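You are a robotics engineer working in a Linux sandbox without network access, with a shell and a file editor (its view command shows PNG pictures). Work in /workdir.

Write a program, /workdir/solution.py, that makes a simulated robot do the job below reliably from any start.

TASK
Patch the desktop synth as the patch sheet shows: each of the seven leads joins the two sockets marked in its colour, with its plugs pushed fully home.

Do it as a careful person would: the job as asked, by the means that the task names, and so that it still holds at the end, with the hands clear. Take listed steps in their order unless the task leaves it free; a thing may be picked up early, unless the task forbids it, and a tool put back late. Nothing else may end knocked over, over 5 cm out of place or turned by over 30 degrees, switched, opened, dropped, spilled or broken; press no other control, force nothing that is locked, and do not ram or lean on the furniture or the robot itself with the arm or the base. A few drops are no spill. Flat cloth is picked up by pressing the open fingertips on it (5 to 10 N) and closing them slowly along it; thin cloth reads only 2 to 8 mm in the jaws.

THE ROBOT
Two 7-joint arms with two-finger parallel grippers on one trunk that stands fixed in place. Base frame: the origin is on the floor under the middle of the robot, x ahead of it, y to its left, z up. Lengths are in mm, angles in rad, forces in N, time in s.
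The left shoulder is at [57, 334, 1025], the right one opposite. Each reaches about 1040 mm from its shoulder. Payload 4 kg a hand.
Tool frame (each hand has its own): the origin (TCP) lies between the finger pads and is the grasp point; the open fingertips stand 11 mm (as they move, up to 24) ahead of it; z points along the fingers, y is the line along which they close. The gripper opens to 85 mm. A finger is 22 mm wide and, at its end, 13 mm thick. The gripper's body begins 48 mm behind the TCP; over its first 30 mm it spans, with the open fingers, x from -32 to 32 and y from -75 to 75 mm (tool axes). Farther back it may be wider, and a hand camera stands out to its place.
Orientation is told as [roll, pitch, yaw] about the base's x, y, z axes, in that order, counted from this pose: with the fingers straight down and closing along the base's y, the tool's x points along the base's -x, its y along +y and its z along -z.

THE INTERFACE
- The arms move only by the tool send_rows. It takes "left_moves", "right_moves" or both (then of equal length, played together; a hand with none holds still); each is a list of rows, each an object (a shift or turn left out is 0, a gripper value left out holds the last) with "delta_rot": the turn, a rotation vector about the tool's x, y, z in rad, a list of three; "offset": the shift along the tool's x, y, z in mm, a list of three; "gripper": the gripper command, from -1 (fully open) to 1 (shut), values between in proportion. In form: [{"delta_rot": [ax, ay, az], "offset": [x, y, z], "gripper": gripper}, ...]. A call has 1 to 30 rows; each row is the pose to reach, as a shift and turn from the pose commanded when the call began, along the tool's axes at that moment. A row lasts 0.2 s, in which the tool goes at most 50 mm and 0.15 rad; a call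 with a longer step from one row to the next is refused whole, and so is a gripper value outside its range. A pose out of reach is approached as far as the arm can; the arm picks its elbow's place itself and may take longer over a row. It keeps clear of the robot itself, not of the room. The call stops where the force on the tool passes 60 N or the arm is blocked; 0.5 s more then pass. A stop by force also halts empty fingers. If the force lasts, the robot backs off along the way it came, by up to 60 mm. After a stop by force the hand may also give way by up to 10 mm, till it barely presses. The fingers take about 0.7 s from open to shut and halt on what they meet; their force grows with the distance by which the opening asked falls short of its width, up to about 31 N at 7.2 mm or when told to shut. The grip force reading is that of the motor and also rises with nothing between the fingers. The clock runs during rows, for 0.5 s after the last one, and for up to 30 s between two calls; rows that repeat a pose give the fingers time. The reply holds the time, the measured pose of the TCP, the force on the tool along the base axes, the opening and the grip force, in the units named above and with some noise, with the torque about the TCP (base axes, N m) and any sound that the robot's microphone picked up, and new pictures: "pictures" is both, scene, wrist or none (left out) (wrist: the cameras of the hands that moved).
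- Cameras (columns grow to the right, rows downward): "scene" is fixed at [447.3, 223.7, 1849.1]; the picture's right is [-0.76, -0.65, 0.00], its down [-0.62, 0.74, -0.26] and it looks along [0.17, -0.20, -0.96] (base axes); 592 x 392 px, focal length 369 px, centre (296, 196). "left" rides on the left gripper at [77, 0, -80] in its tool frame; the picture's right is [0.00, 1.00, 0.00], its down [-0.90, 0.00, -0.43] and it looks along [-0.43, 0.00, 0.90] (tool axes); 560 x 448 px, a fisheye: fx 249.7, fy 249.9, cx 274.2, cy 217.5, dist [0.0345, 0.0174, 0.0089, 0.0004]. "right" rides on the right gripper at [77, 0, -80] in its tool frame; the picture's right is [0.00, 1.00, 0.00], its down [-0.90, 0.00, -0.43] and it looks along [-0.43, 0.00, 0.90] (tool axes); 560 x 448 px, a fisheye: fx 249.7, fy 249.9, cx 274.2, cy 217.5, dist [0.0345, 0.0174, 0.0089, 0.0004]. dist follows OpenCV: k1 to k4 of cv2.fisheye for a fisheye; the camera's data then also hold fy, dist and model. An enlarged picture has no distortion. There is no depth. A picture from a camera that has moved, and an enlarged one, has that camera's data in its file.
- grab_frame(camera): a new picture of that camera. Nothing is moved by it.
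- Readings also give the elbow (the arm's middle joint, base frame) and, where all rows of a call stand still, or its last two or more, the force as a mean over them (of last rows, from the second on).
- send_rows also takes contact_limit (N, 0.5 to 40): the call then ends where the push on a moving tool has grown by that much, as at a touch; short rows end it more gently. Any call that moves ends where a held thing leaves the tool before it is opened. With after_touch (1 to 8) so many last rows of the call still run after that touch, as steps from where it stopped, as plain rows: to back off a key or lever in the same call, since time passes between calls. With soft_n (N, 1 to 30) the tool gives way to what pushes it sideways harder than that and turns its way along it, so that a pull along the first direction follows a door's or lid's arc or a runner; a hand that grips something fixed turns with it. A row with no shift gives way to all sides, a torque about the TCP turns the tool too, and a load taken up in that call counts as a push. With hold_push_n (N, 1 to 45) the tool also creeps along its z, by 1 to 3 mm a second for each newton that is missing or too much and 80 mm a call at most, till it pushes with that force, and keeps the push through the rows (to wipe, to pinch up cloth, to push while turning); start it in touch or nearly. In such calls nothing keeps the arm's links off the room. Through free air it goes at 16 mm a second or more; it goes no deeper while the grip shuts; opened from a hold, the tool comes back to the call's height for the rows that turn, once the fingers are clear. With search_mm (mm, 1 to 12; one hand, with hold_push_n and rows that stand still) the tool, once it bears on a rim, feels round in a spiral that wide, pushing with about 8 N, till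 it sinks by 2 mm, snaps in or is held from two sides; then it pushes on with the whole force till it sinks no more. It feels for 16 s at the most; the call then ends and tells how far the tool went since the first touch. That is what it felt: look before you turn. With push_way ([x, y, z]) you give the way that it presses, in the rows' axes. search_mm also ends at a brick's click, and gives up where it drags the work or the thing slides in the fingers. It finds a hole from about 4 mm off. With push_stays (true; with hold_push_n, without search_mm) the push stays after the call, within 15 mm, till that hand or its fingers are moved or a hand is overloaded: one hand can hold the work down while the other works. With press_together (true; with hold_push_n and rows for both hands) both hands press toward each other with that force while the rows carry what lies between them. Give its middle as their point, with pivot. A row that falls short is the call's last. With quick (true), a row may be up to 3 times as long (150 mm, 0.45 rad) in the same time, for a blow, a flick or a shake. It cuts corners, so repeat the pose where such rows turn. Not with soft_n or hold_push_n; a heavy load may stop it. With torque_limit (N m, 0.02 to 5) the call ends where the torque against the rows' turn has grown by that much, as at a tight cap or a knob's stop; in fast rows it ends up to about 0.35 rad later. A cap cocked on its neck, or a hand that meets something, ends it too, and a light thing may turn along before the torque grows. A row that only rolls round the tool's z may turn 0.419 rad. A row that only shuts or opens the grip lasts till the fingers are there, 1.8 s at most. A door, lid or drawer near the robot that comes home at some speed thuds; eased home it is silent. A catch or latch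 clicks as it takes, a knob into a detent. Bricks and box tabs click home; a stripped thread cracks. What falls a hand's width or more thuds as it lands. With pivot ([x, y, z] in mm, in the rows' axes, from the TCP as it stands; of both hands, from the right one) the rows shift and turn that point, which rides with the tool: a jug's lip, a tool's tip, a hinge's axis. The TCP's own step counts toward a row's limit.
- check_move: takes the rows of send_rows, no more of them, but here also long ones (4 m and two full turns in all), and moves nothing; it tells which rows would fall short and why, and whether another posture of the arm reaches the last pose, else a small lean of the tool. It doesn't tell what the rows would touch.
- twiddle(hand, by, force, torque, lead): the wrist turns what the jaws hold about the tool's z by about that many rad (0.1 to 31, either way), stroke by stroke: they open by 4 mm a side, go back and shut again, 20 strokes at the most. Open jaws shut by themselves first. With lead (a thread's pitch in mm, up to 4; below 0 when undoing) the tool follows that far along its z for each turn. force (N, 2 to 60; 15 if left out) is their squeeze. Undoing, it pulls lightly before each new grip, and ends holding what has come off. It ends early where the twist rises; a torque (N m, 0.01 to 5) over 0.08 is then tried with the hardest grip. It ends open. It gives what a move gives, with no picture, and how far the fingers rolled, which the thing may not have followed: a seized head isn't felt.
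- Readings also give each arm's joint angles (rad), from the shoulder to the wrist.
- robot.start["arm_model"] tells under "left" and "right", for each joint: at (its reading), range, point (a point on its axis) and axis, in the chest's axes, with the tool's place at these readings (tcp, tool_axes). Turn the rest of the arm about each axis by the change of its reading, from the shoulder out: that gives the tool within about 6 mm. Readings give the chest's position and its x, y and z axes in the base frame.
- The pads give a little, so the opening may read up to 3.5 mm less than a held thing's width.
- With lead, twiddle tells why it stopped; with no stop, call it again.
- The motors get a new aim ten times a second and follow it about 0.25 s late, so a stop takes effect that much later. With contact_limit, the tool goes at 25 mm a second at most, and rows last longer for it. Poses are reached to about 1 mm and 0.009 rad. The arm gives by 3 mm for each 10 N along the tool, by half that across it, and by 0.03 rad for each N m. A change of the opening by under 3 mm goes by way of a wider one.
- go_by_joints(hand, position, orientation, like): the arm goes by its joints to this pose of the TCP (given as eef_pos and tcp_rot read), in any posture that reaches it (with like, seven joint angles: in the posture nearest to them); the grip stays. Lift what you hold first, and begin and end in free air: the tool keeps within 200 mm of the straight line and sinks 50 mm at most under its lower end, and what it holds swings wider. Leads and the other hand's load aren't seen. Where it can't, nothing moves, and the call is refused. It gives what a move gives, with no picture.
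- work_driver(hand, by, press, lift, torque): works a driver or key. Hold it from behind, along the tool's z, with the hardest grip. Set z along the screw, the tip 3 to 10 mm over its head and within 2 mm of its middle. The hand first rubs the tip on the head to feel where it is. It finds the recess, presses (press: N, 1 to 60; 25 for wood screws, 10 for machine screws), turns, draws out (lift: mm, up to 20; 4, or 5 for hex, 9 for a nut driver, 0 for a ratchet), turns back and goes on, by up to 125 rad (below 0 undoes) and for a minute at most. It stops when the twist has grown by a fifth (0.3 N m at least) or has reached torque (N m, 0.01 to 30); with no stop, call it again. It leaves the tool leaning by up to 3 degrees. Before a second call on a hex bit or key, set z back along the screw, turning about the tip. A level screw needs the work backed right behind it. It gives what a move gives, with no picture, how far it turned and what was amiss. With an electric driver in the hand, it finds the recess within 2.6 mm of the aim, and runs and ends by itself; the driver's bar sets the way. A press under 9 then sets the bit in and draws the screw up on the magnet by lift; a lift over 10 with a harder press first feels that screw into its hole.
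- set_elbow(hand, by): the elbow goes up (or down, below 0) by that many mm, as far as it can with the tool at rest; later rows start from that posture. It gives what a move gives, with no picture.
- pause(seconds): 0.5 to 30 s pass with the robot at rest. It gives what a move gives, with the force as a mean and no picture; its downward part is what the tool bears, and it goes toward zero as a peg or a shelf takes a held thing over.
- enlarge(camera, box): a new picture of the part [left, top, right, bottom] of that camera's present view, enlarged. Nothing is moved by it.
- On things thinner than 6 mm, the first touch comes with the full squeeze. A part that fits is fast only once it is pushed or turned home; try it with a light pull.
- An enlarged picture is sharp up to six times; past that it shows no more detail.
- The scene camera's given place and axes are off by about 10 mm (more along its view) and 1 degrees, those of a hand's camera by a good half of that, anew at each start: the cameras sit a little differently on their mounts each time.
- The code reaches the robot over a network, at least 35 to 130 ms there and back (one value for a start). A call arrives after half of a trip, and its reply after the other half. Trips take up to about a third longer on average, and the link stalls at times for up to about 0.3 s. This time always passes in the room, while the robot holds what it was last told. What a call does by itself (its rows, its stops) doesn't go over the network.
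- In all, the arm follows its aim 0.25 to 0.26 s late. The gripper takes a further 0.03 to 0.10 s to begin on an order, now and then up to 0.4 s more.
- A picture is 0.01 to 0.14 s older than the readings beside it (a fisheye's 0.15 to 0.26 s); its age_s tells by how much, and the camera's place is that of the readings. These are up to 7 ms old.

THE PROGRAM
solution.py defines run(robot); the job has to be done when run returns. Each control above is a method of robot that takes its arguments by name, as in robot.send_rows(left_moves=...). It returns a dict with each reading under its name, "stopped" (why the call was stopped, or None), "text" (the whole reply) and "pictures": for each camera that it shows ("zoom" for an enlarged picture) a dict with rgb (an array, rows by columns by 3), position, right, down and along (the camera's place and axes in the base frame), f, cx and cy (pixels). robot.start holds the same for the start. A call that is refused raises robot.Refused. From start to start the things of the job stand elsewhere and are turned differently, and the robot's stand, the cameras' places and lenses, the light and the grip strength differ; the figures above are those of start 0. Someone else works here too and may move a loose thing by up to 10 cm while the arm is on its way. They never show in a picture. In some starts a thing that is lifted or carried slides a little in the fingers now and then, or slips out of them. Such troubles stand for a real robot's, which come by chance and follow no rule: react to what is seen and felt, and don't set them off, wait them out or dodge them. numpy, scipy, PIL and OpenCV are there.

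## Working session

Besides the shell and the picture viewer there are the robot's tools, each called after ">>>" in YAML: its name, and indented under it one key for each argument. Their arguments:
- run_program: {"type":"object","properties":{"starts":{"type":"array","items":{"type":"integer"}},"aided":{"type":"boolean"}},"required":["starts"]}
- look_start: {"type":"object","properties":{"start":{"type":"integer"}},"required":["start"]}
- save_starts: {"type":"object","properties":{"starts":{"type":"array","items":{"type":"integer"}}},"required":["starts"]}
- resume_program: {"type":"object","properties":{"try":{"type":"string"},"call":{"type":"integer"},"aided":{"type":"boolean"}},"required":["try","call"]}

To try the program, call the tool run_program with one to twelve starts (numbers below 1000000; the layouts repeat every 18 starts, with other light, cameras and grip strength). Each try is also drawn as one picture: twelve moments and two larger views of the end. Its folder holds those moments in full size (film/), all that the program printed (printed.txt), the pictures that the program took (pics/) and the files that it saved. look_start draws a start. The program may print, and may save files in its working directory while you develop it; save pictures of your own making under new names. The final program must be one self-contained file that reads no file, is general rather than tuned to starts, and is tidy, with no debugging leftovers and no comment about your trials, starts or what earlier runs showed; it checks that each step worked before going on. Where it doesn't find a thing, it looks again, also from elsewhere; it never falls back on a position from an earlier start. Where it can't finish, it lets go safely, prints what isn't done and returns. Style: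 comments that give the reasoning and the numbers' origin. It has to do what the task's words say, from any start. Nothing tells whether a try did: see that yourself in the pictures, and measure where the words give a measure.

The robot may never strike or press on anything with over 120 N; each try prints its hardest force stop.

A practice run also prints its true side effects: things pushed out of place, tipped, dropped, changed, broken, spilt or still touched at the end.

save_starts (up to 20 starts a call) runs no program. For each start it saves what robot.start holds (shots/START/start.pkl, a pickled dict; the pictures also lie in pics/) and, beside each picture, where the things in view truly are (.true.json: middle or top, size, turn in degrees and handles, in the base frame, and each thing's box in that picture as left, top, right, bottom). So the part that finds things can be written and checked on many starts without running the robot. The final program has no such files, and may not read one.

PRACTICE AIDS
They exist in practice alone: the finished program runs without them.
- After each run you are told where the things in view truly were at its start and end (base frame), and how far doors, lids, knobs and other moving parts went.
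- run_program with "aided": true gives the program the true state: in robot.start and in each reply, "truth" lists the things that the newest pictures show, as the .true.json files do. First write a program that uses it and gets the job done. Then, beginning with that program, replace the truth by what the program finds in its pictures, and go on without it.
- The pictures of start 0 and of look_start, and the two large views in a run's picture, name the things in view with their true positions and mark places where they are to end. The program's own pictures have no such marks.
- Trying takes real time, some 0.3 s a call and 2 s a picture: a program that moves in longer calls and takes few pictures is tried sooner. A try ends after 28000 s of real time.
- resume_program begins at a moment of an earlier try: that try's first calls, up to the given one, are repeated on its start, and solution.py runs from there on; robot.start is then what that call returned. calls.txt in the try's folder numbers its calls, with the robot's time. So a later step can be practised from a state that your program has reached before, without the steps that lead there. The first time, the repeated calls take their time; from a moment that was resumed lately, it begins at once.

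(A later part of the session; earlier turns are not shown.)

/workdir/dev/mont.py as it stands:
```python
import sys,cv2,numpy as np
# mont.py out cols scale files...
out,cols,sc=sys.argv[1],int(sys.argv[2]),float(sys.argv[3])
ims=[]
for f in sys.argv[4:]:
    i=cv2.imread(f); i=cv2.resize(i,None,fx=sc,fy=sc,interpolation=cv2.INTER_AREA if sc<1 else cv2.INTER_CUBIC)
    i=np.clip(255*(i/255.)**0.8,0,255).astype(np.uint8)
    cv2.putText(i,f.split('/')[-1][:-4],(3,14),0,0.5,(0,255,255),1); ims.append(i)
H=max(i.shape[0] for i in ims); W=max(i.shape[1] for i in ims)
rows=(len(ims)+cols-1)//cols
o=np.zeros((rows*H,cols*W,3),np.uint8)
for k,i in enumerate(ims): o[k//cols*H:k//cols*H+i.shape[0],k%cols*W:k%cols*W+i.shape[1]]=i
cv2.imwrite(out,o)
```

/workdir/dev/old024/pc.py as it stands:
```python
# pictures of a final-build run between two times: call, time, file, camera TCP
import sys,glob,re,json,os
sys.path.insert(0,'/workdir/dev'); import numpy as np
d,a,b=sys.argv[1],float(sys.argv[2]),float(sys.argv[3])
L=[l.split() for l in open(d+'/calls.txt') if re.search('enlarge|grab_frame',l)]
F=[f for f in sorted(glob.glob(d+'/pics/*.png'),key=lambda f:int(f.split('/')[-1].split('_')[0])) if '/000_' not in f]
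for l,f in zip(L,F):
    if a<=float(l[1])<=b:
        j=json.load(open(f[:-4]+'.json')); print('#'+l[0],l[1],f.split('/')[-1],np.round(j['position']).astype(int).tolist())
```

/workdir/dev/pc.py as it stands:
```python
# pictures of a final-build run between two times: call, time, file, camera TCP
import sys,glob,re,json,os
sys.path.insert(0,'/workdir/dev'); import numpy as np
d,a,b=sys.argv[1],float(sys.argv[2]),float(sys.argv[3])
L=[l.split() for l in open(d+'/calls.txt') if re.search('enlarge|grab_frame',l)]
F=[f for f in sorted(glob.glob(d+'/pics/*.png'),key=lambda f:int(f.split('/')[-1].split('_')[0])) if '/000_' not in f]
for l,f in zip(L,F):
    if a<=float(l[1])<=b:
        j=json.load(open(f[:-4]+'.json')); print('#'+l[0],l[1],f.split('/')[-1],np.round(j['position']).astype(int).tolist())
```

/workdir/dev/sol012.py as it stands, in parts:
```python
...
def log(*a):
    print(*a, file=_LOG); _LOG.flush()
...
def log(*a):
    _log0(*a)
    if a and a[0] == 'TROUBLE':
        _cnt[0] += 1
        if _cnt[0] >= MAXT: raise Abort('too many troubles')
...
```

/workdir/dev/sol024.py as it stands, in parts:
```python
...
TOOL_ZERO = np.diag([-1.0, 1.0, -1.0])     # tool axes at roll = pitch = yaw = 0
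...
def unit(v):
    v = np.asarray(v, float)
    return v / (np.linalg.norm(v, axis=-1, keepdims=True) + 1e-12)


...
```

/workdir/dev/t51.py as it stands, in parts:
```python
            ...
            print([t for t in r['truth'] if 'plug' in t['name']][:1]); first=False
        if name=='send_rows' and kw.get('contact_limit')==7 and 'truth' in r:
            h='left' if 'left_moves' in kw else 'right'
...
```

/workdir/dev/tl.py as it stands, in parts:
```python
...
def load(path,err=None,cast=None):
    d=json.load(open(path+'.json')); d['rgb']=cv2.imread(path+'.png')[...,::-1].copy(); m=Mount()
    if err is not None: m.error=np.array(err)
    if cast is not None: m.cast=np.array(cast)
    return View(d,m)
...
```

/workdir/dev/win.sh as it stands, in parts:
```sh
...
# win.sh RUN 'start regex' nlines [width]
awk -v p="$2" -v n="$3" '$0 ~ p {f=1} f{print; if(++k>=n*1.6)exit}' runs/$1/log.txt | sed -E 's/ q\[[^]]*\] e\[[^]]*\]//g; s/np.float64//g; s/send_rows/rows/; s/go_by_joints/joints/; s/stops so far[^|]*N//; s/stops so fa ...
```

View /workdir/v/a.png

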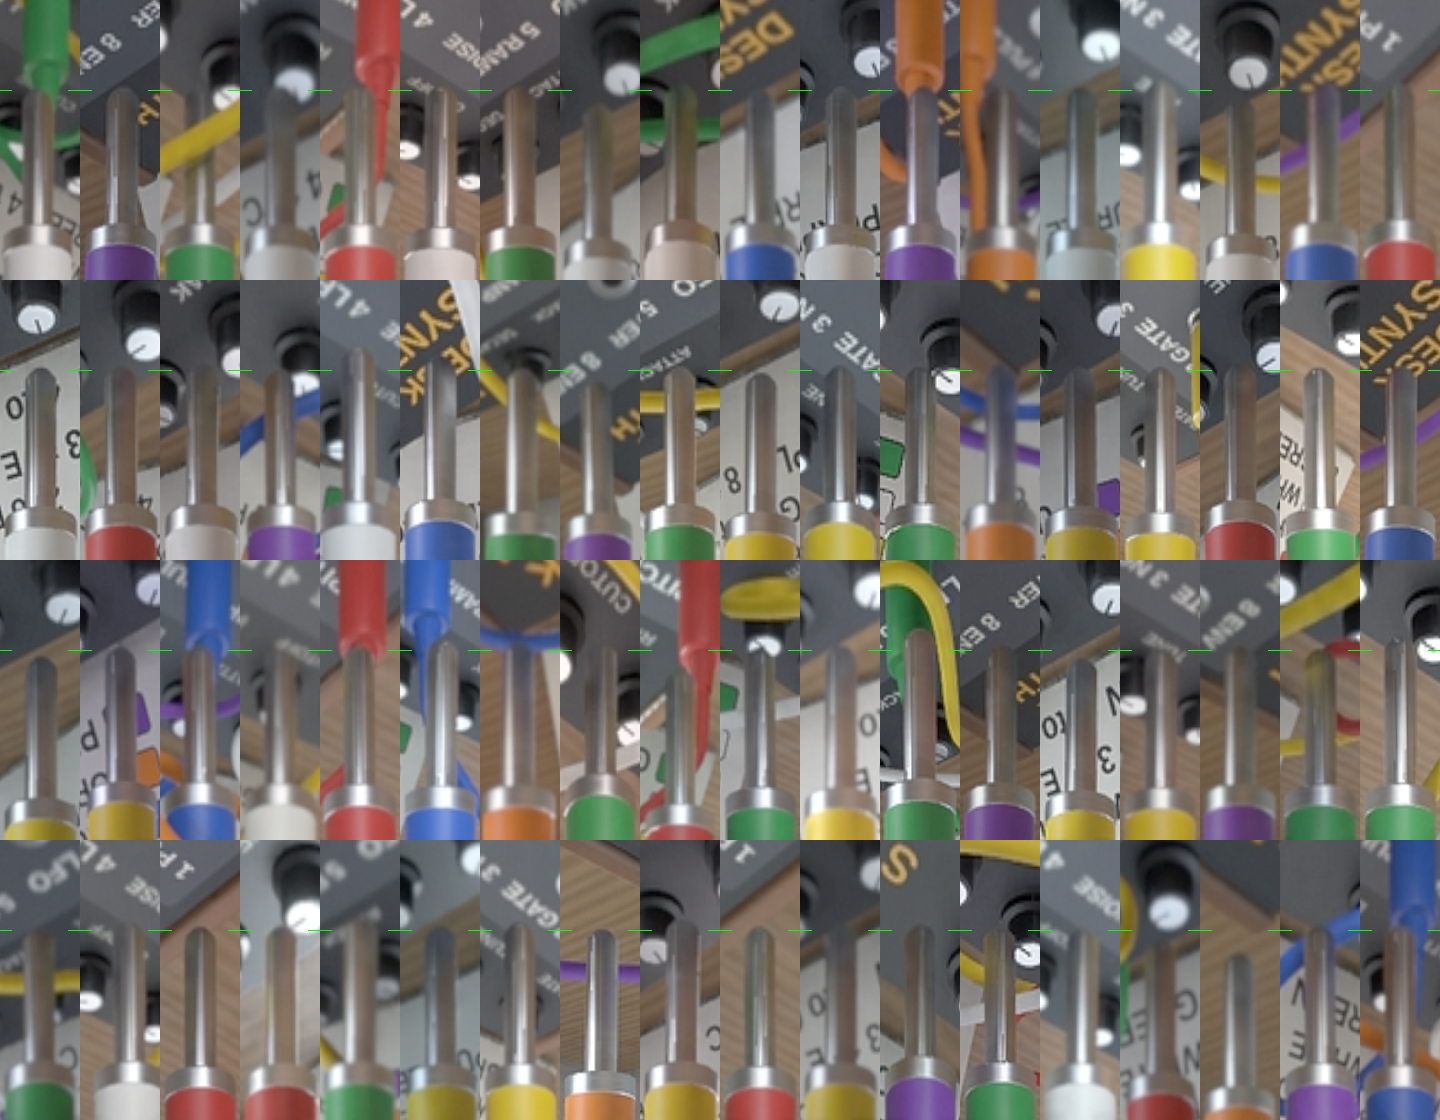

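```bash
cd /workdir; cat > dev/t54.py <<'E'
exec(open('/workdir/dev/tl.py').read())
import re,ast
def pose(r,h): return np.array(r[h+'_eef_pos']), Rotation.from_euler('xyz',r[h+'_tcp_rot']).as_matrix()@TOOL_ZERO
for d in sorted(glob.glob('runs/02[235]_*')):
    if not os.path.exists(d+'/calls.pkl'): continue
    C={c[0]:c for c in pickle.load(open(d+'/calls.pkl','rb'))}
    seq=[];n=0;lead=None
    def flush():
        if len(seq)>=3 and seq[0][2] is not None:
            print(d[5:],lead,inh[:150]); print('     ',' | '.join('(%s,%s) dz%.1f t%s/%s err%.1f'%(s[0],s[1],s[5],s[2],s[3],s[4]) for s in seq))
        seq.clear()
    for l in open(d+'/log.txt'):
        m=re.match(r'#(\d+) ',l)
        if m: n=int(m.group(1))
        if l.startswith(('  in hand','LEAD')): flush()
        if l.startswith('LEAD'): lead=l.split()[1]
        if l.startswith('  in hand'): h=l.split()[2]; inh=l[10:].strip(); n0=n; old=ast.literal_eval(re.search(r'\[.*?\]',l).group(0))
        if l.startswith('  entered'):
            r=C[n][3]; p,R=pose(r,h); ah=unit(R[:,2]*[1,1,0]); rel=np.array(ast.literal_eval(re.search(r'\[.*?\]',l).group(0)))
            T=[t for t in r.get('truth',[]) if t['name']==lead+' synth plug']
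            if not T: seq.append((0,0,None)); continue
            t=min(T,key=lambda t:np.linalg.norm(np.array(t['centre'])-p))
            # where the same plug ends up
            later=[u for k in range(n,n+400) if k in C for u in C[k][3].get('truth',[]) if u['name']==t['name'] and u['centre'][2]<805 and u.get('tilt',90)<3 and np.linalg.norm(np.array(u['centre'][:2])-t['centre'][:2])<22]
            hole=np.array(later[0]['centre']) if later else np.full(3,np.nan)
            a=l.split(); seq.append((a[1],a[2],t['tilt'],t.get('yaw'),(np.array(t['centre'])-hole)@ah,30-rel[2]))
    flush()
E
python dev/t54.py | cut -c1-420
```

```text
022_start270 green right [16.1, 0.0, 36.6] 39 -> [([0.836, -0.06, 0.748], 0.59), ([2.1, -3.7, 0.6], 0.83)] T[735, -40, 913]/4 T[689, 1, 803]/0
      (-1,0) dz4.0 t4/141.0 err-4.2 | (-4,0) dz3.3 t4/141.0 err-9.2 | (2.5,0) dz11.5 t4/141.0 err-1.4
022_start271 red right [16.7, 0.0, 37.2] 38 -> [([0.96, -0.116, 0.38], 0.5), ([3.7, -4.5, 0.5], 0.85)] T[685, -48, 913]/1 T[732, -10, 803]/1
      (-1,0) dz2.7 t1/53.0 err-5.8 | (-4,0) dz2.7 t2/54.0 err-8.0 | (2.5,0) dz12.8 t2/53.0 err-0.8
022_start271 green left [15.1, -0.0, 37.8] 43 -> [([-1.242, 0.006, -0.79], 0.63), ([-1.08, -0.433, -0.775], 0.69)] T[667, -207, 911]/2 T[681, -86, 915]/1
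      (-1,0) dz3.1 t2/-54.0 err-2.2 | (-4,0) dz-0.3 t1/-54.0 err-7.7 | (2.5,0) dz5.1 t1/-54.0 err0.0 | (-7,0) dz0.0 t1/-54.0 err-9.2 | (5.5,0) dz0.3 t2/-53.0 err2.3 | (-1,3) dz-0.1 t3/-54.0 err-3.9 | (-1,-3) dz0.0 t3/-54.0 err-4.4 | (-10,0) dz0.1 t4/-54.0 err-13.4 | (8.5,0) dz0.5 t4/-54.0 err5.0 | (-0.20000000000000018,0.0) dz0.2 t5/-54.0 err-3.5 | (2.5,-2.7) dz0.4 t6/-54.0 err-3.1 | (2.5,2.7) dz0.3 t6/-54.0 err-1.1 
022_start273 white left [20.9, 0.0, 35.0] 44 -> [([0.307, 0.025, 0.724], 0.49), ([-7.4, -2.9, 1.6], 0.64)] T[738, 1, 907]/3 T[714, -113, 915]/0
      (-1,0) dz-5.4 t2/74.0 err8.7 | (-4,0) dz-5.3 t3/74.0 err5.8 | (2.5,0) dz-5.2 t3/74.0 err10.0 | (-7,0) dz-4.6 t7/74.0 err5.0 | (5.5,0) dz-4.9 t5/75.0 err17.1 | (-1,3) dz-4.9 t5/74.0 err10.2 | (-1,-3) dz-4.5 t4/74.0 err9.1 | (-10,0) dz-4.6 t4/75.0 err0.8 | (8.5,0) dz-4.5 t4/74.0 err16.4
022_start274 green left [10.6, 0.0, 39.5] 37 -> [([-2.5, -0.0, 0.6], 0.71), ([-4.8, 3.8, 0.4], 0.66)] T[657, -155, 914]/2 T[664, -33, 916]/3
      (-1,0) dz0.9 t3/-50.0 err-7.9 | (-4,0) dz0.9 t3/-50.0 err-10.0 | (2.5,0) dz10.3 t3/-50.0 err-1.4
022_start278 green right [17.4, 0.0, 35.6] 38 -> [([1.7, -0.0, 0.0], 0.53), ([2.7, -6.2, -0.1], 0.79)] T[717, -20, 913]/2 T[668, 19, 803]/1
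      (-1,0) dz2.7 t2/129.0 err-6.4 | (-4,0) dz2.7 t2/129.0 err-9.9 | (2.5,0) dz11.4 t2/129.0 err-0.7
022_start278 blue right [18.3, 0.0, 36.4] 38 -> [([1.193, -0.042, -0.306], 0.54), ([4.0, -4.9, -0.1], 0.76)] T[671, -140, 912]/1 T[715, -101, 803]/0
      (-1,0) dz2.7 t1/53.0 err-5.0 | (-4,0) dz2.5 t1/53.0 err-7.7 | (2.5,0) dz11.0 t1/53.0 err-1.4
022_start278 red right [16.6, 0.0, 36.0] 38 -> [([0.792, -0.089, -0.233], 0.52), ([3.6, -5.9, -0.2], 0.87)] T[669, 60, 912]/2 T[652, 177, 913]/3
      (-1,0) dz2.7 t2/50.0 err-5.8 | (-4,0) dz3.0 t3/49.0 err-8.6 | (2.5,0) dz8.9 t2/49.0 err-1.4
022_start282 white right [19.8, 0.0, 31.0] 38 -> [([2.6, -0.1, 1.5], 0.71), ([2.8, 2.2, 0.2], 0.35)] T[677, -13, 914]/0 T[660, 101, 911]/0
      (-1,0) dz2.8 t1/107.0 err2.8 | (-4,0) dz3.9 t0/107.0 err1.4 | (2.5,0) dz2.3 t0/107.0 err7.1 | (-7,0) dz11.9 t0/107.0 err0.0
022_start283 yellow left [17.5, -0.0, 36.0] 41 -> [([-1.8, -0.0, 0.3], 0.48), ([2.1, -6.6, 0.0], 0.43)] T[722, -165, 912]/1 T[744, -53, 912]/3
      (-1,0) dz-1.3 t2/56.0 err9.1 | (-4,0) dz-1.3 t1/56.0 err5.6 | (2.5,0) dz-1.3 t2/57.0 err10.5 | (-7,0) dz9.6 t2/56.0 err0.6
022_start285 white left [16.9, -0.0, 37.4] 38 -> [([0.377, -0.024, 0.169], 0.62), ([8.1, -2.8, 0.6], 0.42)] T[673, 39, 803]/0 T[718, 120, 911]/0
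      (-1,0) dz3.0 t0/-53.0 err0.0 | (-4,0) dz1.1 t0/-53.0 err-5.5 | (2.5,0) dz1.3 t0/-53.0 err2.2 | (-7,0) dz1.1 t0/-52.0 err-9.2 | (5.5,0) dz1.3 t2/-53.0 err4.3 | (-1,3) dz1.1 t2/-53.0 err-2.6 | (-1,-3) dz10.2 t1/-52.0 err0.0
022_start285 red right [17.6, 0.0, 36.9] 38 -> [([0.998, -0.1, 0.107], 1.0), ([2.6, -2.3, 0.1], 0.93)] T[659, 276, 912]/1 T[672, 158, 913]/1
      (-1,0) dz1.8 t1/104.0 err-3.5 | (-4,0) dz2.0 t0/103.0 err-7.7 | (2.5,0) dz11.2 t1/103.0 err-0.7
023_start283 yellow left [17.7, 0.0, 37.2] 36 -> [([-0.1, -0.1, -1.7], 0.93), ([-0.6, -2.1, -1.7], 0.97)] T[723, -167, 912]/0 T[737, -48, 917]/2
      (-1,0) dz1.8 t2/114.0 err-1.8 | (-4,0) dz2.0 t1/114.0 err-6.1 | (2.5,0) dz1.9 t2/114.0 err1.0 | (-7,0) dz2.0 t1/114.0 err-8.3 | (5.5,0) dz1.8 t0/114.0 err4.6 | (-1,3) dz1.9 t1/114.0 err-2.9 | (-1,-3) dz11.5 t2/114.0 err-0.8
023_start286 white left [18.1, 0.0, 35.7] 41 -> [([-0.837, 0.02, -0.611], 0.69), ([6.1, -3.2, -0.3], 0.61)] T[738, 113, 914]/3 T[693, 31, 803]/1
      (-1,0) dz0.1 t2/8.0 err0.8 | (-4,0) dz1.2 t2/8.0 err-1.3 | (2.5,0) dz-0.4 t3/8.0 err5.2 | (-7,0) dz-0.4 t2/8.0 err-5.4 | (5.5,0) dz-0.5 t3/8.0 err7.3 | (-1,3) dz-0.4 t2/8.0 err1.1 | (-1,-3) dz-0.1 t2/8.0 err0.6 | (-10,0) dz-1.3 t2/8.0 err-7.7 | (8.5,0) dz-0.3 t2/8.0 err9.4 | (-6.7,0.0) dz-0.1 t2/7.0 err-4.0 | (-4.0,-2.7) dz8.8 t2/8.0 err-1.4
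023_start292 yellow left [14.1, 0.0, 40.0] 38 -> [([-0.868, -0.004, -0.204], 0.62), ([-5.1, 1.3, -0.1], 0.65)] T[720, 0, 913]/4 T[704, -115, 914]/7
      (-1,0) dz0.3 t3/-127.0 err3.6 | (-4,0) dz1.7 t2/-127.0 err0.7 | (2.5,0) dz0.3 t1/-126.0 err6.4 | (-7,0) dz10.3 t3/-126.0 err-1.4
023_start292 yellow right [14.9, 0.0, 37.4] 33 -> [([0.271, -0.01, 0.275], 0.74), ([-0.5, -2.4, 0.2], 0.76)] T[717, 3, 803]/1 T[671, -76, 915]/7
      (-1,0) dz2.4 t6/155.0 err2.8 | (-4,0) dz3.1 t7/155.0 err-0.8 | (2.5,0) dz2.4 t7/155.0 err5.6 | (-7,0) dz11.3 t7/155.0 err-2.8
023_start297 yellow right [15.0, 0.0, 36.9] 35 -> [([0.1, -0.0, 1.6], 0.58), ([3.8, -5.2, 1.3], 0.58)] T[732, -2, 803]/0 T[684, -75, 909]/1
      (-1,0) dz-4.0 t1/170.0 err5.0 | (-4,0) dz-2.3 t1/171.0 err1.4 | (2.5,0) dz-3.9 t3/170.0 err7.8 | (-7,0) dz11.5 t1/171.0 err-0.7
023_start298 green left [18.2, 0.0, 37.0] 38 -> [([-0.833, -0.021, 1.383], 0.58), ([0.7, -4.4, 1.1], 0.87)] T[693, 16, 913]/1 T[675, -104, 912]/0
      (-1,0) dz0.3 t1/-36.0 err-5.1 | (-4,0) dz0.2 t1/-36.0 err-7.8 | (2.5,0) dz10.7 t0/-36.0 err0.0
025_start301 yellow left [16.9, -0.0, 39.9] 47 -> [([-1.6, 6.0, -0.4], 0.69), ([-1.493, 0.945, -0.647], 0.89), ([-1.6, 5.9, -0.4], 0.69), ([-1.6, 5.9, -0.4], 0.69), ([1.3
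      (0,0) dz-0.7 t6/52.0 err-3.9 | (-3.5,0) dz-0.5 t8/52.0 err-6.9 | (3.5,0) dz0.0 t10/52.0 err-1.9 | (0,-3) dz0.3 t12/51.0 err-5.8 | (0,3) dz1.1 t15/51.0 err-5.4 | (-7,0) dz1.6 t18/51.0 err-13.6 | (7,0) dz2.8 t21/50.0 err-1.1 | (-3.5,-3) dz4.6 t26/50.0 err-11.6 | (-3.5,3) dz6.1 t29/50.0 err-12.0 | (3.5,-3) dz8.0 t33/49.0 err-3.9
025_start301 white right [17.8, 0.0, 38.9] 36 -> [([0.6, 5.8, 0.4], 0.62), ([-2.0, 1.0, 0.5], 0.69), ([-1.9, 0.2, 0.4], 0.5), ([2.5, -5.2, 0.7], 0.62), ([2.0, -2.9, 0.0]
      (0,0) dz-1.3 t1/112.0 err2.1 | (-3.5,0) dz0.4 t0/112.0 err0.0 | (3.5,0) dz-1.2 t1/112.0 err5.7 | (0,-3) dz-1.4 t1/112.0 err4.3 | (0,3) dz11.7 t1/111.0 err1.4
025_start317 green right [16.9, 0.0, 37.0] 38 -> [([2.6, -4.6, -0.4], 0.84), ([2.6, -4.6, -0.4], 0.84), ([2.6, -4.7, -0.4], 0.84), ([2.6, -4.7, -0.4], 0.84), ([4.9, -1.6
      (0,0) dz2.1 t5/127.0 err-3.5 | (-3.5,0) dz2.3 t7/126.0 err-8.5 | (3.5,0) dz11.2 t4/127.0 err2.1
025_start321 white left [18.1, -0.0, 38.5] 38 -> [([11.0, -3.0, 0.3], 0.41), ([-1.344, -0.387, 0.064], 0.66), ([1.5, -5.6, -0.2], 0.62), ([1.5, -5.8, -0.2], 0.62), ([1.3
      (0,0) dz1.1 t2/-55.0 err1.4 | (-3.5,0) dz-0.5 t3/-55.0 err-5.0 | (3.5,0) dz8.9 t4/-55.0 err2.0
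025_start337 white left [19.5, -0.0, 39.7] 38 -> [([-7.8, -1.3, 1.6], 0.43), ([-5.3, -1.7, -1.3], 0.39), ([-1.5, 8.0, -1.2], 0.45), ([3.0, -0.3, -2.0], 0.5), ([5.7, -5.7
      (0,0) dz-4.8 t8/-123.0 err4.0 | (-3.5,0) dz-4.8 t10/-122.0 err-1.6 | (3.5,0) dz-4.1 t12/-122.0 err4.8 | (0,-3) dz-2.9 t16/-121.0 err-0.6 | (0,3) dz0.2 t25/-121.0 err-3.2 | (-7,0) dz5.0 t34/-120.0 err-13.6 | (7,0) dz8.3 t39/-121.0 err2.0
025_start373 white left [18.7, -0.0, 36.4] 40 -> [([11.3, -7.0, 1.0], 0.52), ([2.9, -10.6, 1.0], 0.78), ([5.3, -6.0, 1.0], 0.71), ([5.7, -6.5, 1.0], 0.71), ([6.6, -7.5, 
      (0,0) dz-0.3 t3/-124.0 err1.2 | (-3.5,0) dz-1.1 t6/-123.0 err-5.0 | (3.5,0) dz7.9 t5/-124.0 err2.8
```

```bash
cd /workdir; F='s/ q\[[^]]*\] e\[[^]]*\]//g; s/stopped in row ([0-9]+) \((left|right) hand\).*/STOP\1/; s/send_rows//; s/\{.contact_limit.: ([0-9]*)\}/L\1/'; awk '/INJECT 2/{f=1} f' runs/025_start316/log.txt | grep -v -E "^   (grasp|cand|heading|swivel|step)|pause" | sed -E "$F" | cut -c1-170 | sed -n 1,48p; echo; echo 373; awk '/INJECT 2/{f=1} f' runs/025_start373/log.txt | grep -v -E "^   (grasp|cand|heading|swivel|step)|pause|^SNAG" | sed -E "$F" | cut -c1-190 | sed -n 1,48p; python dev/pc.py runs/025_start373 740 1000
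```

```text
INJECT 2 right
TROUBLE white injected: hold given up t 587.6
#289  t=593.5 L5 | r [716.9, -108.2, 946.4] F[-0.8, 0.3, -0.8] w13.5
#290  t=594.7  | l [479.7, 247.6, 1059.8] F[0.9, 0.0, -0.1] w27.8
#291 go_by_joints t=598.5  | l [660.6, 79.9, 972.8] F[0.0, -0.1, -0.3] w27.8
#292  t=603.9 L5 | l [709.3, 39.0, 869.4] F[-0.1, 0.3, -0.6] w27.8
#293 enlarge t= {'camera': 'left', 'box': [231, 118, 316, 296]}
  standing white 0.55 [-0.5, -1.0, 2.5] [([0.188, 0.113, -0.962], 0.79), ([0.1, 0.2, 4.3], 0.78)] T[723, -103, 916]/0 T[738, 15, 803]/0
#294  t=607.0 L12 | l [728.0, 23.9, 847.6] F[-1.8, 1.9, 1.9] w28.1 STOP4
TROUBLE white STOP4
#296  t=610.5 L7 | l [712.0, 37.0, 883.2] F[-0.1, 0.1, -0.3] w27.5
#297  t=615.5 L5 | l [663.7, 79.0, 972.4] F[-0.1, -0.3, 0.0] w27.5
#298  t=616.5 L5 | r [715.9, -108.6, 944.8] F[0.6, 0.8, -0.1] w13.5
#299  t=617.4  | l [664.0, 79.0, 972.1] F[0.3, 0.3, 0.6] w27.5
#300 go_by_joints t=619.8  | l [678.7, 64.2, 987.9] F[0.1, -0.1, -0.2] w27.5
#301  t=625.4 L5 | l [716.3, 32.5, 876.1] F[-0.3, 0.8, 0.3] w27.5
#302 enlarge t= {'camera': 'left', 'box': [230, 128, 318, 298]}
  standing white 0.5 [0.286, 0.0, 0.857] [([0.147, 0.036, 1.341], 0.79), ([0.147, 0.036, 1.34], 0.79)] T[723, -103, 915]/0 T[738, 14, 803]/0
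#303  t=628.4 L12 | l [732.2, 18.9, 840.2] F[-3.3, 2.8, 5.4] w27.5
#304  t=630.3  | l [731.2, 19.2, 840.2] F[-4.7, 1.9, 5.9] w13.7
#305  t=631.8 L40 | l [730.7, 19.3, 841.5] F[-3.2, 1.4, -1.7] w13.3 STOP5
#306  t=632.7  | l [731.5, 18.8, 843.2] F[-1.0, 1.0, 2.3] w24.3
TROUBLE white the white plug does not come out of its socket t 632.7
#308  t=636.3 L7 | l [718.2, 31.1, 879.4] F[-0.2, -0.2, 0.0] w24.3
#309  t=641.4 L5 | l [685.0, 59.6, 982.1] F[0.1, 1.2, -0.2] w24.3
#310  t=642.4 L5 | r [716.4, -108.7, 945.4] F[0.2, 0.3, 0.0] w13.5
#311  t=643.4  | l [685.0, 59.6, 981.8] F[-0.6, 0.0, -0.4] w28.2
#312 go_by_joints t=645.2  | l [660.7, 80.3, 973.2] F[-0.3, 0.0, 0.3] w28.2
#313  t=650.7 L5 | l [709.4, 37.2, 868.5] F[0.0, 0.2, 0.3] w28.2
#314 enlarge t= {'camera': 'left', 'box': [233, 119, 318, 298]}
  standing white 0.5 [0.0, -1.0, 2.5] [([0.29, 0.228, 1.147], 0.95), ([0.286, 0.231, 1.15], 0.95)] T[723, -103, 915]/0 T[738, 15, 804]/0
#315  t=653.4 L12 | l [729.0, 21.8, 839.5] F[-2.8, 2.6, 4.0] w28.2
#316  t=654.2 L12 | l [731.0, 20.7, 838.0] F[-5.8, 3.6, 6.5] w28.2
#317  t=655.9  | l [730.3, 19.4, 837.1] F[-4.2, 2.6, 7.7] w14.2
#318  t=658.3 L40 | l [731.2, 16.9, 860.7] F[-3.6, 0.3, -1.5] w14.0 heard: pop STOP10
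#319  t=659.6  | l [731.6, 17.4, 859.4] F[-1.3, 1.1, -0.2] w24.1
TROUBLE white the white plug does not come out of its socket t 659.6
#321  t=663.2 L7 | l [714.5, 31.9, 895.0] F[-0.5, 0.2, 0.0] w24.1
#322  t=668.1 L5 | l [667.8, 70.4, 985.0] F[-0.7, 0.0, 0.3] w24.1
#323  t=669.1 L5 | r [716.3, -108.7, 945.1] F[-0.1, 0.4, 0.6] w13.5
#324  t=670.2  | l [668.0, 70.5, 984.8] F[-0.2, -0.7, -0.8] w28.4
#325 go_by_joints t=672.1  | l [678.8, 64.6, 988.5] F[-0.2, -0.3, 0.3] w28.4
#326  t=677.6 L5 | l [716.2, 31.0, 875.1] F[0.2, -0.6, 0.2] w28.4
#327 enlarge t= {'camera': 'left', 'box': [232, 127, 320, 299]}
  standing white 0.4 [-0.3, -1.0, 23.5] [([0.027, 0.039, -1.429], 0.4), ([-0.1, 0.1, 24.8], 0.88)] T[723, -104, 914]/0 T[737, 15, 824]/2
#328  t=680.0 L12 | l [732.3, 20.4, 854.0] F[-0.4, -0.1, 0.0] w28.4
#329  t=680.8 L12 | l [732.5, 19.4, 852.1] F[-1.1, -0.5, 1.2] w28.4
#330  t=682.0  | l [731.7, 18.5, 852.6] F[-0.2, -0.5, -0.6] w14.1

373
INJECT 2 right
TROUBLE white injected: hold given up t 768.2
#377  t=773.7 L5 | r [713.7, -216.3, 946.4] F[-0.2, 0.1, -0.8] w14.5
#378  t=774.8  | l [479.9, 195.5, 1059.7] F[-0.4, 0.2, 0.0] w27.7
#379 go_by_joints t=777.8  | l [660.2, -27.1, 972.1] F[0.4, 0.6, -0.1] w27.7
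#380  t=783.2 L5 | l [711.0, -65.9, 870.6] F[1.2, 0.3, -1.1] w27.7
#381 enlarge t= {'camera': 'left', 'box': [234, 104, 319, 282]}
  standing white 0.47 [-0.1, -0.3, -1.7] [([0.584, 0.765, 0.606], 0.85), ([0.575, 0.77, 0.608], 0.85)] T[741, -88, 803]/0 T[725, -205, 914]/1
#382  t=786.0 L12 | l [734.0, -81.8, 838.4] F[-2.5, 2.4, 4.2] w27.7
#383  t=786.7 L12 | l [734.4, -82.2, 837.8] F[-2.5, 2.2, 5.0] w27.7
#384  t=792.3  | l [734.9, -82.2, 836.8] F[-1.3, 1.9, 4.7] w14.9
#385  t=796.9 L40 | l [736.4, -82.3, 893.5] F[-0.4, 0.9, -2.8] w3.3 heard: pop
#386  t=799.0 L5 | l [733.2, -84.4, 919.2] F[-1.2, -0.2, -3.7] w3.3 STOP2
#387  t=800.4  | l [737.4, -81.6, 894.5] F[1.2, 0.6, -0.4] w3.3
#388  t=801.9 L5 | l [734.3, -84.4, 918.2] F[-2.6, 0.2, -3.0] w3.9
#389  t=803.3 L5 | l [731.6, -86.2, 924.3] F[-2.0, 0.3, -3.9] w3.9 STOP2
#390  t=805.5  | l [737.5, -81.8, 894.9] F[1.3, 1.1, -0.1] w3.9
#391  t=807.6 L5 | l [733.4, -67.2, 915.9] F[-2.1, -0.8, -3.0] w3.9 STOP2
#392  t=809.7  | l [739.9, -82.3, 895.3] F[1.7, 0.4, -0.1] w3.9
#393  t=812.3 L5 | l [733.1, -102.6, 921.6] F[-2.2, 0.9, -3.0] w3.9 STOP2
#394  t=813.8  | l [739.2, -82.3, 894.6] F[1.2, 1.0, 0.2] w3.9
#395  t=817.3 L9 | l [729.9, -86.4, 926.6] F[-3.2, -0.2, -4.0] w3.9 STOP14
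#396  t=818.9  | l [737.8, -81.4, 897.8] F[1.0, 1.3, 0.9] w3.9
#397  t=820.9 L9 | l [736.1, -82.6, 916.0] F[-1.2, -0.2, -1.7] w3.9
#398  t=823.3 L9 | l [728.7, -83.8, 928.0] F[-2.4, -1.0, -4.8] w3.9 STOP9
#399  t=824.9  | l [739.1, -81.7, 897.6] F[0.2, 0.4, 0.9] w3.9
#400  t=828.3 L9 | l [730.1, -61.2, 922.2] F[-3.7, -4.1, -6.1] w3.9
#401  t=831.1 L9 | l [734.6, -79.2, 938.8] F[-4.9, -0.1, -11.5] w3.9
#402  t=835.9 L5 | l [672.0, -79.9, 1005.8] F[1.4, -1.2, -3.7] w3.9 | r [659.6, -220.4, 1002.0] F[0.0, -0.9, -0.9] w14.5 heard: pop STOP4
#403  t=839.1  | l [733.3, -78.2, 942.7] F[1.1, 0.4, 1.0] w3.9 | r [714.8, -213.4, 945.9] F[0.7, -0.3, -0.3] w14.5
#404  t=840.6 L5 | l [734.3, -79.4, 962.2] F[0.3, 0.3, -0.5] w3.9 | r [714.1, -216.2, 971.7] F[1.0, -0.5, 0.2] w14.5
#405  t=844.9 L5 | l [670.1, -80.8, 1005.0] F[2.0, -0.4, -4.0] w3.9 | r [657.4, -216.5, 1012.2] F[0.4, -0.1, -1.0] w14.5 STOP4
#406  t=847.8  | l [732.9, -76.5, 942.0] F[0.1, -0.1, 1.1] w3.9 | r [715.1, -218.4, 944.4] F[0.7, 0.2, 0.6] w14.5
#407  t=851.6 L5 | l [685.5, -53.7, 997.2] F[0.1, -0.8, -1.0] w3.9 | r [673.9, -193.1, 1002.6] F[-0.6, -0.3, -0.1] w14.5
#408  t=853.3 L5 | l [673.2, -59.1, 1001.3] F[0.6, -2.0, -4.5] w3.9 | r [662.8, -198.5, 1011.2] F[-0.4, 0.4, -0.4] w14.5 STOP3
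#409  t=856.2  | l [735.4, -79.5, 941.9] F[1.0, 1.0, 0.5] w3.9 | r [713.1, -214.7, 945.4] F[0.3, -0.1, 0.2] w14.5
#410  t=859.9 L5 | l [685.3, -100.9, 997.6] F[0.0, -0.8, -0.1] w3.9 | r [673.9, -242.9, 1002.2] F[-0.4, 0.6, -0.4] w14.5
#411  t=861.9 L5 | l [666.3, -96.2, 1006.7] F[1.5, -0.7, -3.8] w3.9 | r [658.0, -235.8, 1014.2] F[0.0, 0.2, -0.3] w14.5 STOP3
#412  t=865.0  | l [734.3, -79.8, 943.4] F[0.7, 0.6, 0.8] w3.9 | r [712.5, -217.8, 945.9] F[-1.3, -0.1, 1.1] w14.5
#413  t=871.0 L9 | l [673.2, -78.1, 993.4] F[0.6, 0.3, 0.3] w3.9 | r [663.9, -218.7, 996.9] F[1.0, -0.8, -0.3] w14.5
#414  t=873.0 L9 | l [658.1, -78.6, 1000.4] F[1.9, -1.3, -4.3] w3.9 | r [649.0, -217.5, 1009.3] F[0.0, 0.2, -0.9] w14.5 STOP7
#415  t=876.1  | l [733.9, -79.7, 941.2] F[0.3, -0.7, 0.2] w3.9 | r [714.4, -216.9, 945.8] F[-0.2, 0.4, 0.1] w14.5
#416  t=878.5 L9 | l [734.0, -79.3, 964.7] F[-0.4, 0.5, -0.8] w3.9 | r [712.0, -215.3, 972.9] F[-0.6, 0.3, -0.6] w14.5
#417  t=884.0 L9 | l [674.1, -78.7, 1004.6] F[1.0, 0.0, -2.1] w3.9 | r [664.4, -216.5, 1009.9] F[0.8, -0.3, -0.2] w14.5
#418  t=885.7 L9 | l [661.3, -77.8, 1003.7] F[2.7, -1.7, -3.6] w3.9 | r [651.3, -218.1, 1016.6] F[0.4, 0.8, 0.4] w14.5 STOP5
#419  t=888.9  | l [733.4, -78.7, 941.7] F[-0.3, 0.6, 1.3] w3.9 | r [714.8, -216.7, 947.0] F[-0.3, -0.4, -0.7] w14.5
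#420  t=894.6 L9 | l [684.7, -54.9, 997.1] F[-0.7, 0.0, -0.2] w3.9 | r [673.7, -192.8, 1001.8] F[0.2, -0.5, -0.3] w14.5
#421  t=897.8 L9 | l [665.8, -62.1, 1002.3] F[2.3, -2.1, -4.4] w3.9 | r [656.4, -201.6, 1012.7] F[0.5, 0.3, 0.0] w14.5 STOP13
#375 768.3 424_zoom.png [614, -258, 963]
#381 783.3 430_zoom.png [623, 0, 884]
```

```bash
cd /workdir; python - <<'E'
import pickle
C={c[0]:c for c in pickle.load(open('runs/025_start301/calls.pkl','rb'))}
print(C[630][3]['text'])
E
for d in runs/02[1235]_*; do grep -H "contact_limit': 40" $d/log.txt | sed -E 's/ q\[[^]]*\] e\[[^]]*\]//g; s/stopped in row ([0-9]+) \((left|right) hand\).*/STOP\1/; s/send_rows//; s/runs.//; s/.log.txt//' | cut -c1-150; done
```

```text
time: 1225.4
left_eef_pos: [689.9, -200.2, 839.1]
left_tcp_rot: [-0.007, -0.429, -0.788]
left_wrist_force: [0.2, -0.5, -0.4]
left_torque: [-0.03, 0.0, 0.03]
left_width: 13.8
left_grasp_force: 27.0
left_joint angles: [0.853, 1.215, 0.7, 0.627, -0.819, 1.033, -2.758]
left_elbow: [327.4, 37.6, 1168.0]
right_eef_pos: [678.2, -335.2, 946.8]
right_tcp_rot: [0.0, -0.661, 0.773]
right_wrist_force: [0.1, -0.1, -0.4]
right_torque: [-0.02, -0.01, -0.02]
right_width: 13.9
right_grasp_force: 27.9
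right_joint angles: [-0.14, 0.616, 0.227, 1.566, -0.981, 0.887, -1.445]
right_elbow: [299.5, -371.0, 1366.2]
left joints allow a turn about the tool's z of: [6.109, -0.349]
chest position: [-0.2, 0.1, 1024.9]
chest axes: [[1.0, 0.0, 0.0001], [0.0, 1.0, 0.0], [-0.0001, 0.0, 1.0]]
stops so far: 1
stopped in row 20 (left hand): the arm was blocked; the commanded pose is now the measured one
021_start240:#380  t=730.8 {'contact_limit': 40} | l [701.9, 68.4, 896.9] F[0.0, 0.1, 0.1] w13.7
021_start247:#385  t=772.0 {'contact_limit': 40} | l [731.5, -83.1, 894.6] F[0.2, 0.6, -0.3] w13.4 heard: pop
022_start270:#509  t=1066.8 {'contact_limit': 40} | l [683.1, 6.9, 894.9] F[-0.5, 1.0, 0.0] w13.8 heard: pop
022_start271:#114  t=252.1 {'contact_limit': 40} | r [725.4, -54.9, 897.4] F[0.4, 0.6, -0.8] w14.0 heard: pop
022_start277:#367  t=763.5 {'contact_limit': 40} | r [674.6, 153.7, 895.5] F[0.1, 0.7, -0.4] w14.1 heard: pop
022_start279:#439  t=907.4 {'contact_limit': 40} | r [668.5, -164.8, 891.6] F[0.1, -0.4, -0.3] w13.9 heard: pop
022_start282:#117  t=250.9 {'contact_limit': 40} | l [672.3, 27.3, 895.9] F[-0.9, 0.3, -0.3] w13.8 heard: pop
022_start283:#796  t=1603.3 {'contact_limit': 40} | l [734.7, -199.0, 835.6] F[1.4, 1.1, 1.1] w13.9 stops so far: 1 STOP20
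022_start283:#811  t=1639.9 {'contact_limit': 40} | r [735.5, -209.0, 892.6] F[0.6, -0.3, 0.4] w13.7 heard: pop stops so far: 1
022_start285:#686  t=1332.6 {'contact_limit': 40} | l [666.3, 164.2, 896.6] F[-0.1, 0.7, 0.1] w13.6 heard: pop
022_start287:#566  t=1122.2 {'contact_limit': 40} | r [663.3, 1.5, 896.7] F[-0.2, 0.4, -0.6] w13.9 heard: pop
023_start283:#389  t=790.5 {'contact_limit': 40} | l [734.0, -84.6, 897.5] F[0.2, 0.8, -0.4] w13.6
023_start286:#378  t=786.1 {'contact_limit': 40} | r [689.5, -14.7, 894.0] F[-0.3, 0.5, -0.2] w13.5 heard: pop
023_start288:#128  t=270.4 {'contact_limit': 40} | r [684.0, -44.8, 895.5] F[-0.7, 0.0, 0.5] w14.0 heard: pop
023_start288:#420  t=885.9 {'contact_limit': 40} | r [687.3, -123.2, 895.8] F[0.2, 0.4, -0.5] w13.9 stops so far: 2
023_start289:#332  t=699.0 {'contact_limit': 40} | r [721.7, -94.9, 896.6] F[-0.1, -0.5, 0.0] w13.8 heard: pop
023_start290:#326  t=717.2 {'contact_limit': 40} | r [712.6, 15.3, 895.3] F[0.2, -0.1, -0.7] w14.3 heard: pop
023_start292:#354  t=752.4 {'contact_limit': 40} | l [665.4, -31.7, 896.6] F[-0.9, -0.4, -0.3] w14.1 heard: pop
023_start293:#137  t=280.5 {'contact_limit': 40} | r [669.5, 21.2, 895.7] F[0.6, 0.1, -0.1] w13.7 heard: pop
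023_start293:#396  t=855.7 {'contact_limit': 40} | r [719.1, 22.1, 894.0] F[-0.5, -0.5, 0.0] w13.5 heard: pop
023_start294:#340  t=742.0 {'contact_limit': 40} | r [700.5, 61.4, 896.1] F[0.2, -0.4, -0.1] w13.4 heard: pop
023_start295:#309  t=687.1 {'contact_limit': 40} | r [666.2, 31.3, 896.3] F[-0.4, -0.1, -1.1] w13.3 heard: pop
023_start297:#339  t=756.1 {'contact_limit': 40} | l [677.0, -35.2, 895.1] F[0.3, 1.1, -0.3] w14.1 heard: pop
023_start298:#335  t=740.8 {'contact_limit': 40} | l [732.4, 18.9, 896.5] F[-0.5, -0.2, -0.4] w14.1 heard: pop
023_start299:#360  t=775.8 {'contact_limit': 40} | r [707.9, 11.6, 896.2] F[0.3, -0.6, -1.1] w13.9 heard: pop
025_start301:#179  t=340.9 {'contact_limit': 40} | l [734.2, -46.6, 890.0] F[-0.4, 0.4, -0.4] w13.5
025_start301:#400  t=801.8 {'contact_limit': 40} | l [733.4, -81.8, 889.8] F[-0.4, -0.8, -0.5] w14.1 heard: pop
025_start301:#630  t=1225.4 {'contact_limit': 40} | l [689.9, -200.2, 839.1] F[0.2, -0.5, -0.4] w13.8 stops so far: 1 STOP20
025_start301:#651  t=1276.0 {'contact_limit': 40} | l [689.1, -200.5, 839.7] F[-0.7, -2.6, 0.4] w13.8 stops so far: 2 STOP20
025_start301:#663  t=1305.7 {'contact_limit': 40} | l [685.6, -198.8, 834.3] F[0.5, -1.7, 0.8] w13.5 stops so far: 3 STOP20
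025_start309:#292  t=611.1 {'contact_limit': 40} | l [720.8, 11.9, 896.2] F[-0.3, -0.3, -0.4] w13.6 heard: pop
025_start314:#304  t=624.4 {'contact_limit': 40} | l [708.1, 24.2, 894.6] F[0.2, 0.2, -0.3] w13.9 heard: pop
025_start316:#305  t=631.8 {'contact_limit': 40} | l [730.7, 19.3, 841.5] F[-3.2, 1.4, -1.7] w13.3 STOP5
025_start316:#318  t=658.3 {'contact_limit': 40} | l [731.2, 16.9, 860.7] F[-3.6, 0.3, -1.5] w14.0 heard: pop STOP10
025_start316:#331  t=685.5 {'contact_limit': 40} | l [732.0, 18.8, 895.9] F[-0.2, 0.8, -1.5] w14.1
025_start317:#370  t=797.9 {'contact_limit': 40} | r [705.8, 11.9, 893.6] F[0.4, 0.2, -0.5] w14.1 heard: pop
025_start319:#344  t=685.3 {'contact_limit': 40} | l [732.6, -83.6, 896.8] F[-0.1, -0.9, -0.2] w14.2 heard: pop
025_start321:#320  t=643.1 {'contact_limit': 40} | r [712.9, 73.3, 891.9] F[-0.7, 0.7, -0.5] w13.7 heard: pop
025_start327:#298  t=606.7 {'contact_limit': 40} | l [723.6, 13.5, 891.7] F[0.8, -0.7, -0.1] w13.7 heard: pop
025_start334:#305  t=628.9 {'contact_limit': 40} | l [730.1, 21.1, 895.3] F[0.9, 0.0, 0.3] w14.0 heard: pop
025_start337:#346  t=680.4 {'contact_limit': 40} | l [733.3, -83.1, 895.8] F[0.1, 0.2, 0.1] w14.3 heard: pop
025_start337:#401  t=794.7 {'contact_limit': 40} | l [748.2, -95.3, 894.2] F[-0.3, -0.2, 0.2] w13.4
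025_start337:#452  t=914.6 {'contact_limit': 40} | l [733.5, -82.8, 895.6] F[-1.0, -0.2, -1.1] w14.6 heard: pop
025_start355:#411  t=810.1 {'contact_limit': 40} | l [735.6, -80.6, 892.3] F[0.1, 0.2, -1.0] w13.4 heard: pop stops so far: 1
025_start373:#385  t=796.9 {'contact_limit': 40} | l [736.4, -82.3, 893.5] F[-0.4, 0.9, -2.8] w3.3 heard: pop
025_start373:#786  t=1880.3 {'contact_limit': 40} | r [749.3, -123.2, 894.5] F[0.1, 0.1, -0.5] w13.8 heard: pop
025_start373:#936  t=2140.6 {'contact_limit': 40} | r [751.3, -123.7, 895.9] F[-0.5, 0.1, -0.3] w14.0 stops so far: 1, the hardest at 60 N
```

```bash
cd /workdir; python - <<'E'
import pickle,numpy as np
C={c[0]:c for c in pickle.load(open('runs/025_start316/calls.pkl','rb'))}
for n in (305,318): print(C[n][3]['stopped'])
C={c[0]:c for c in pickle.load(open('runs/025_start373/calls.pkl','rb'))}
for n in (384,385,386,401,402,403,421):
    print(n,[(t['name'][:3],[int(k) for k in t['centre']],t['tilt']) for t in C[n][3]['truth'] if t['name'][:3] in('whi','gre','yel')])
E
ls runs/025_start373/film | head -20; python dev/mont.py v/a.png 3 1.0 runs/025_start373/pics/430_zoom.png runs/025_start373/pics/424_zoom.png runs/025_start316/pics/$(python dev/pc.py runs/025_start316 625 626 | awk '{print $3}'); grep -n "pull" dev/e*.py | head
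```

```text
stopped in row 5 (left hand): the held thing left the tool; the commanded pose is now the measured one
stopped in row 10 (left hand): the held thing left the tool; the commanded pose is now the measured one
00_0s.png
01_62s.png
02_142s.png
03_232s.png
04_371s.png
05_716s.png
06_884s.png
07_1220s.png
08_1506s.png
09_1854s.png
10_2531s.png
11_2712s.pngTraceback (most recent call last):
  File "<stdin>", line 6, in <module>
KeyError: 'tilt'
```

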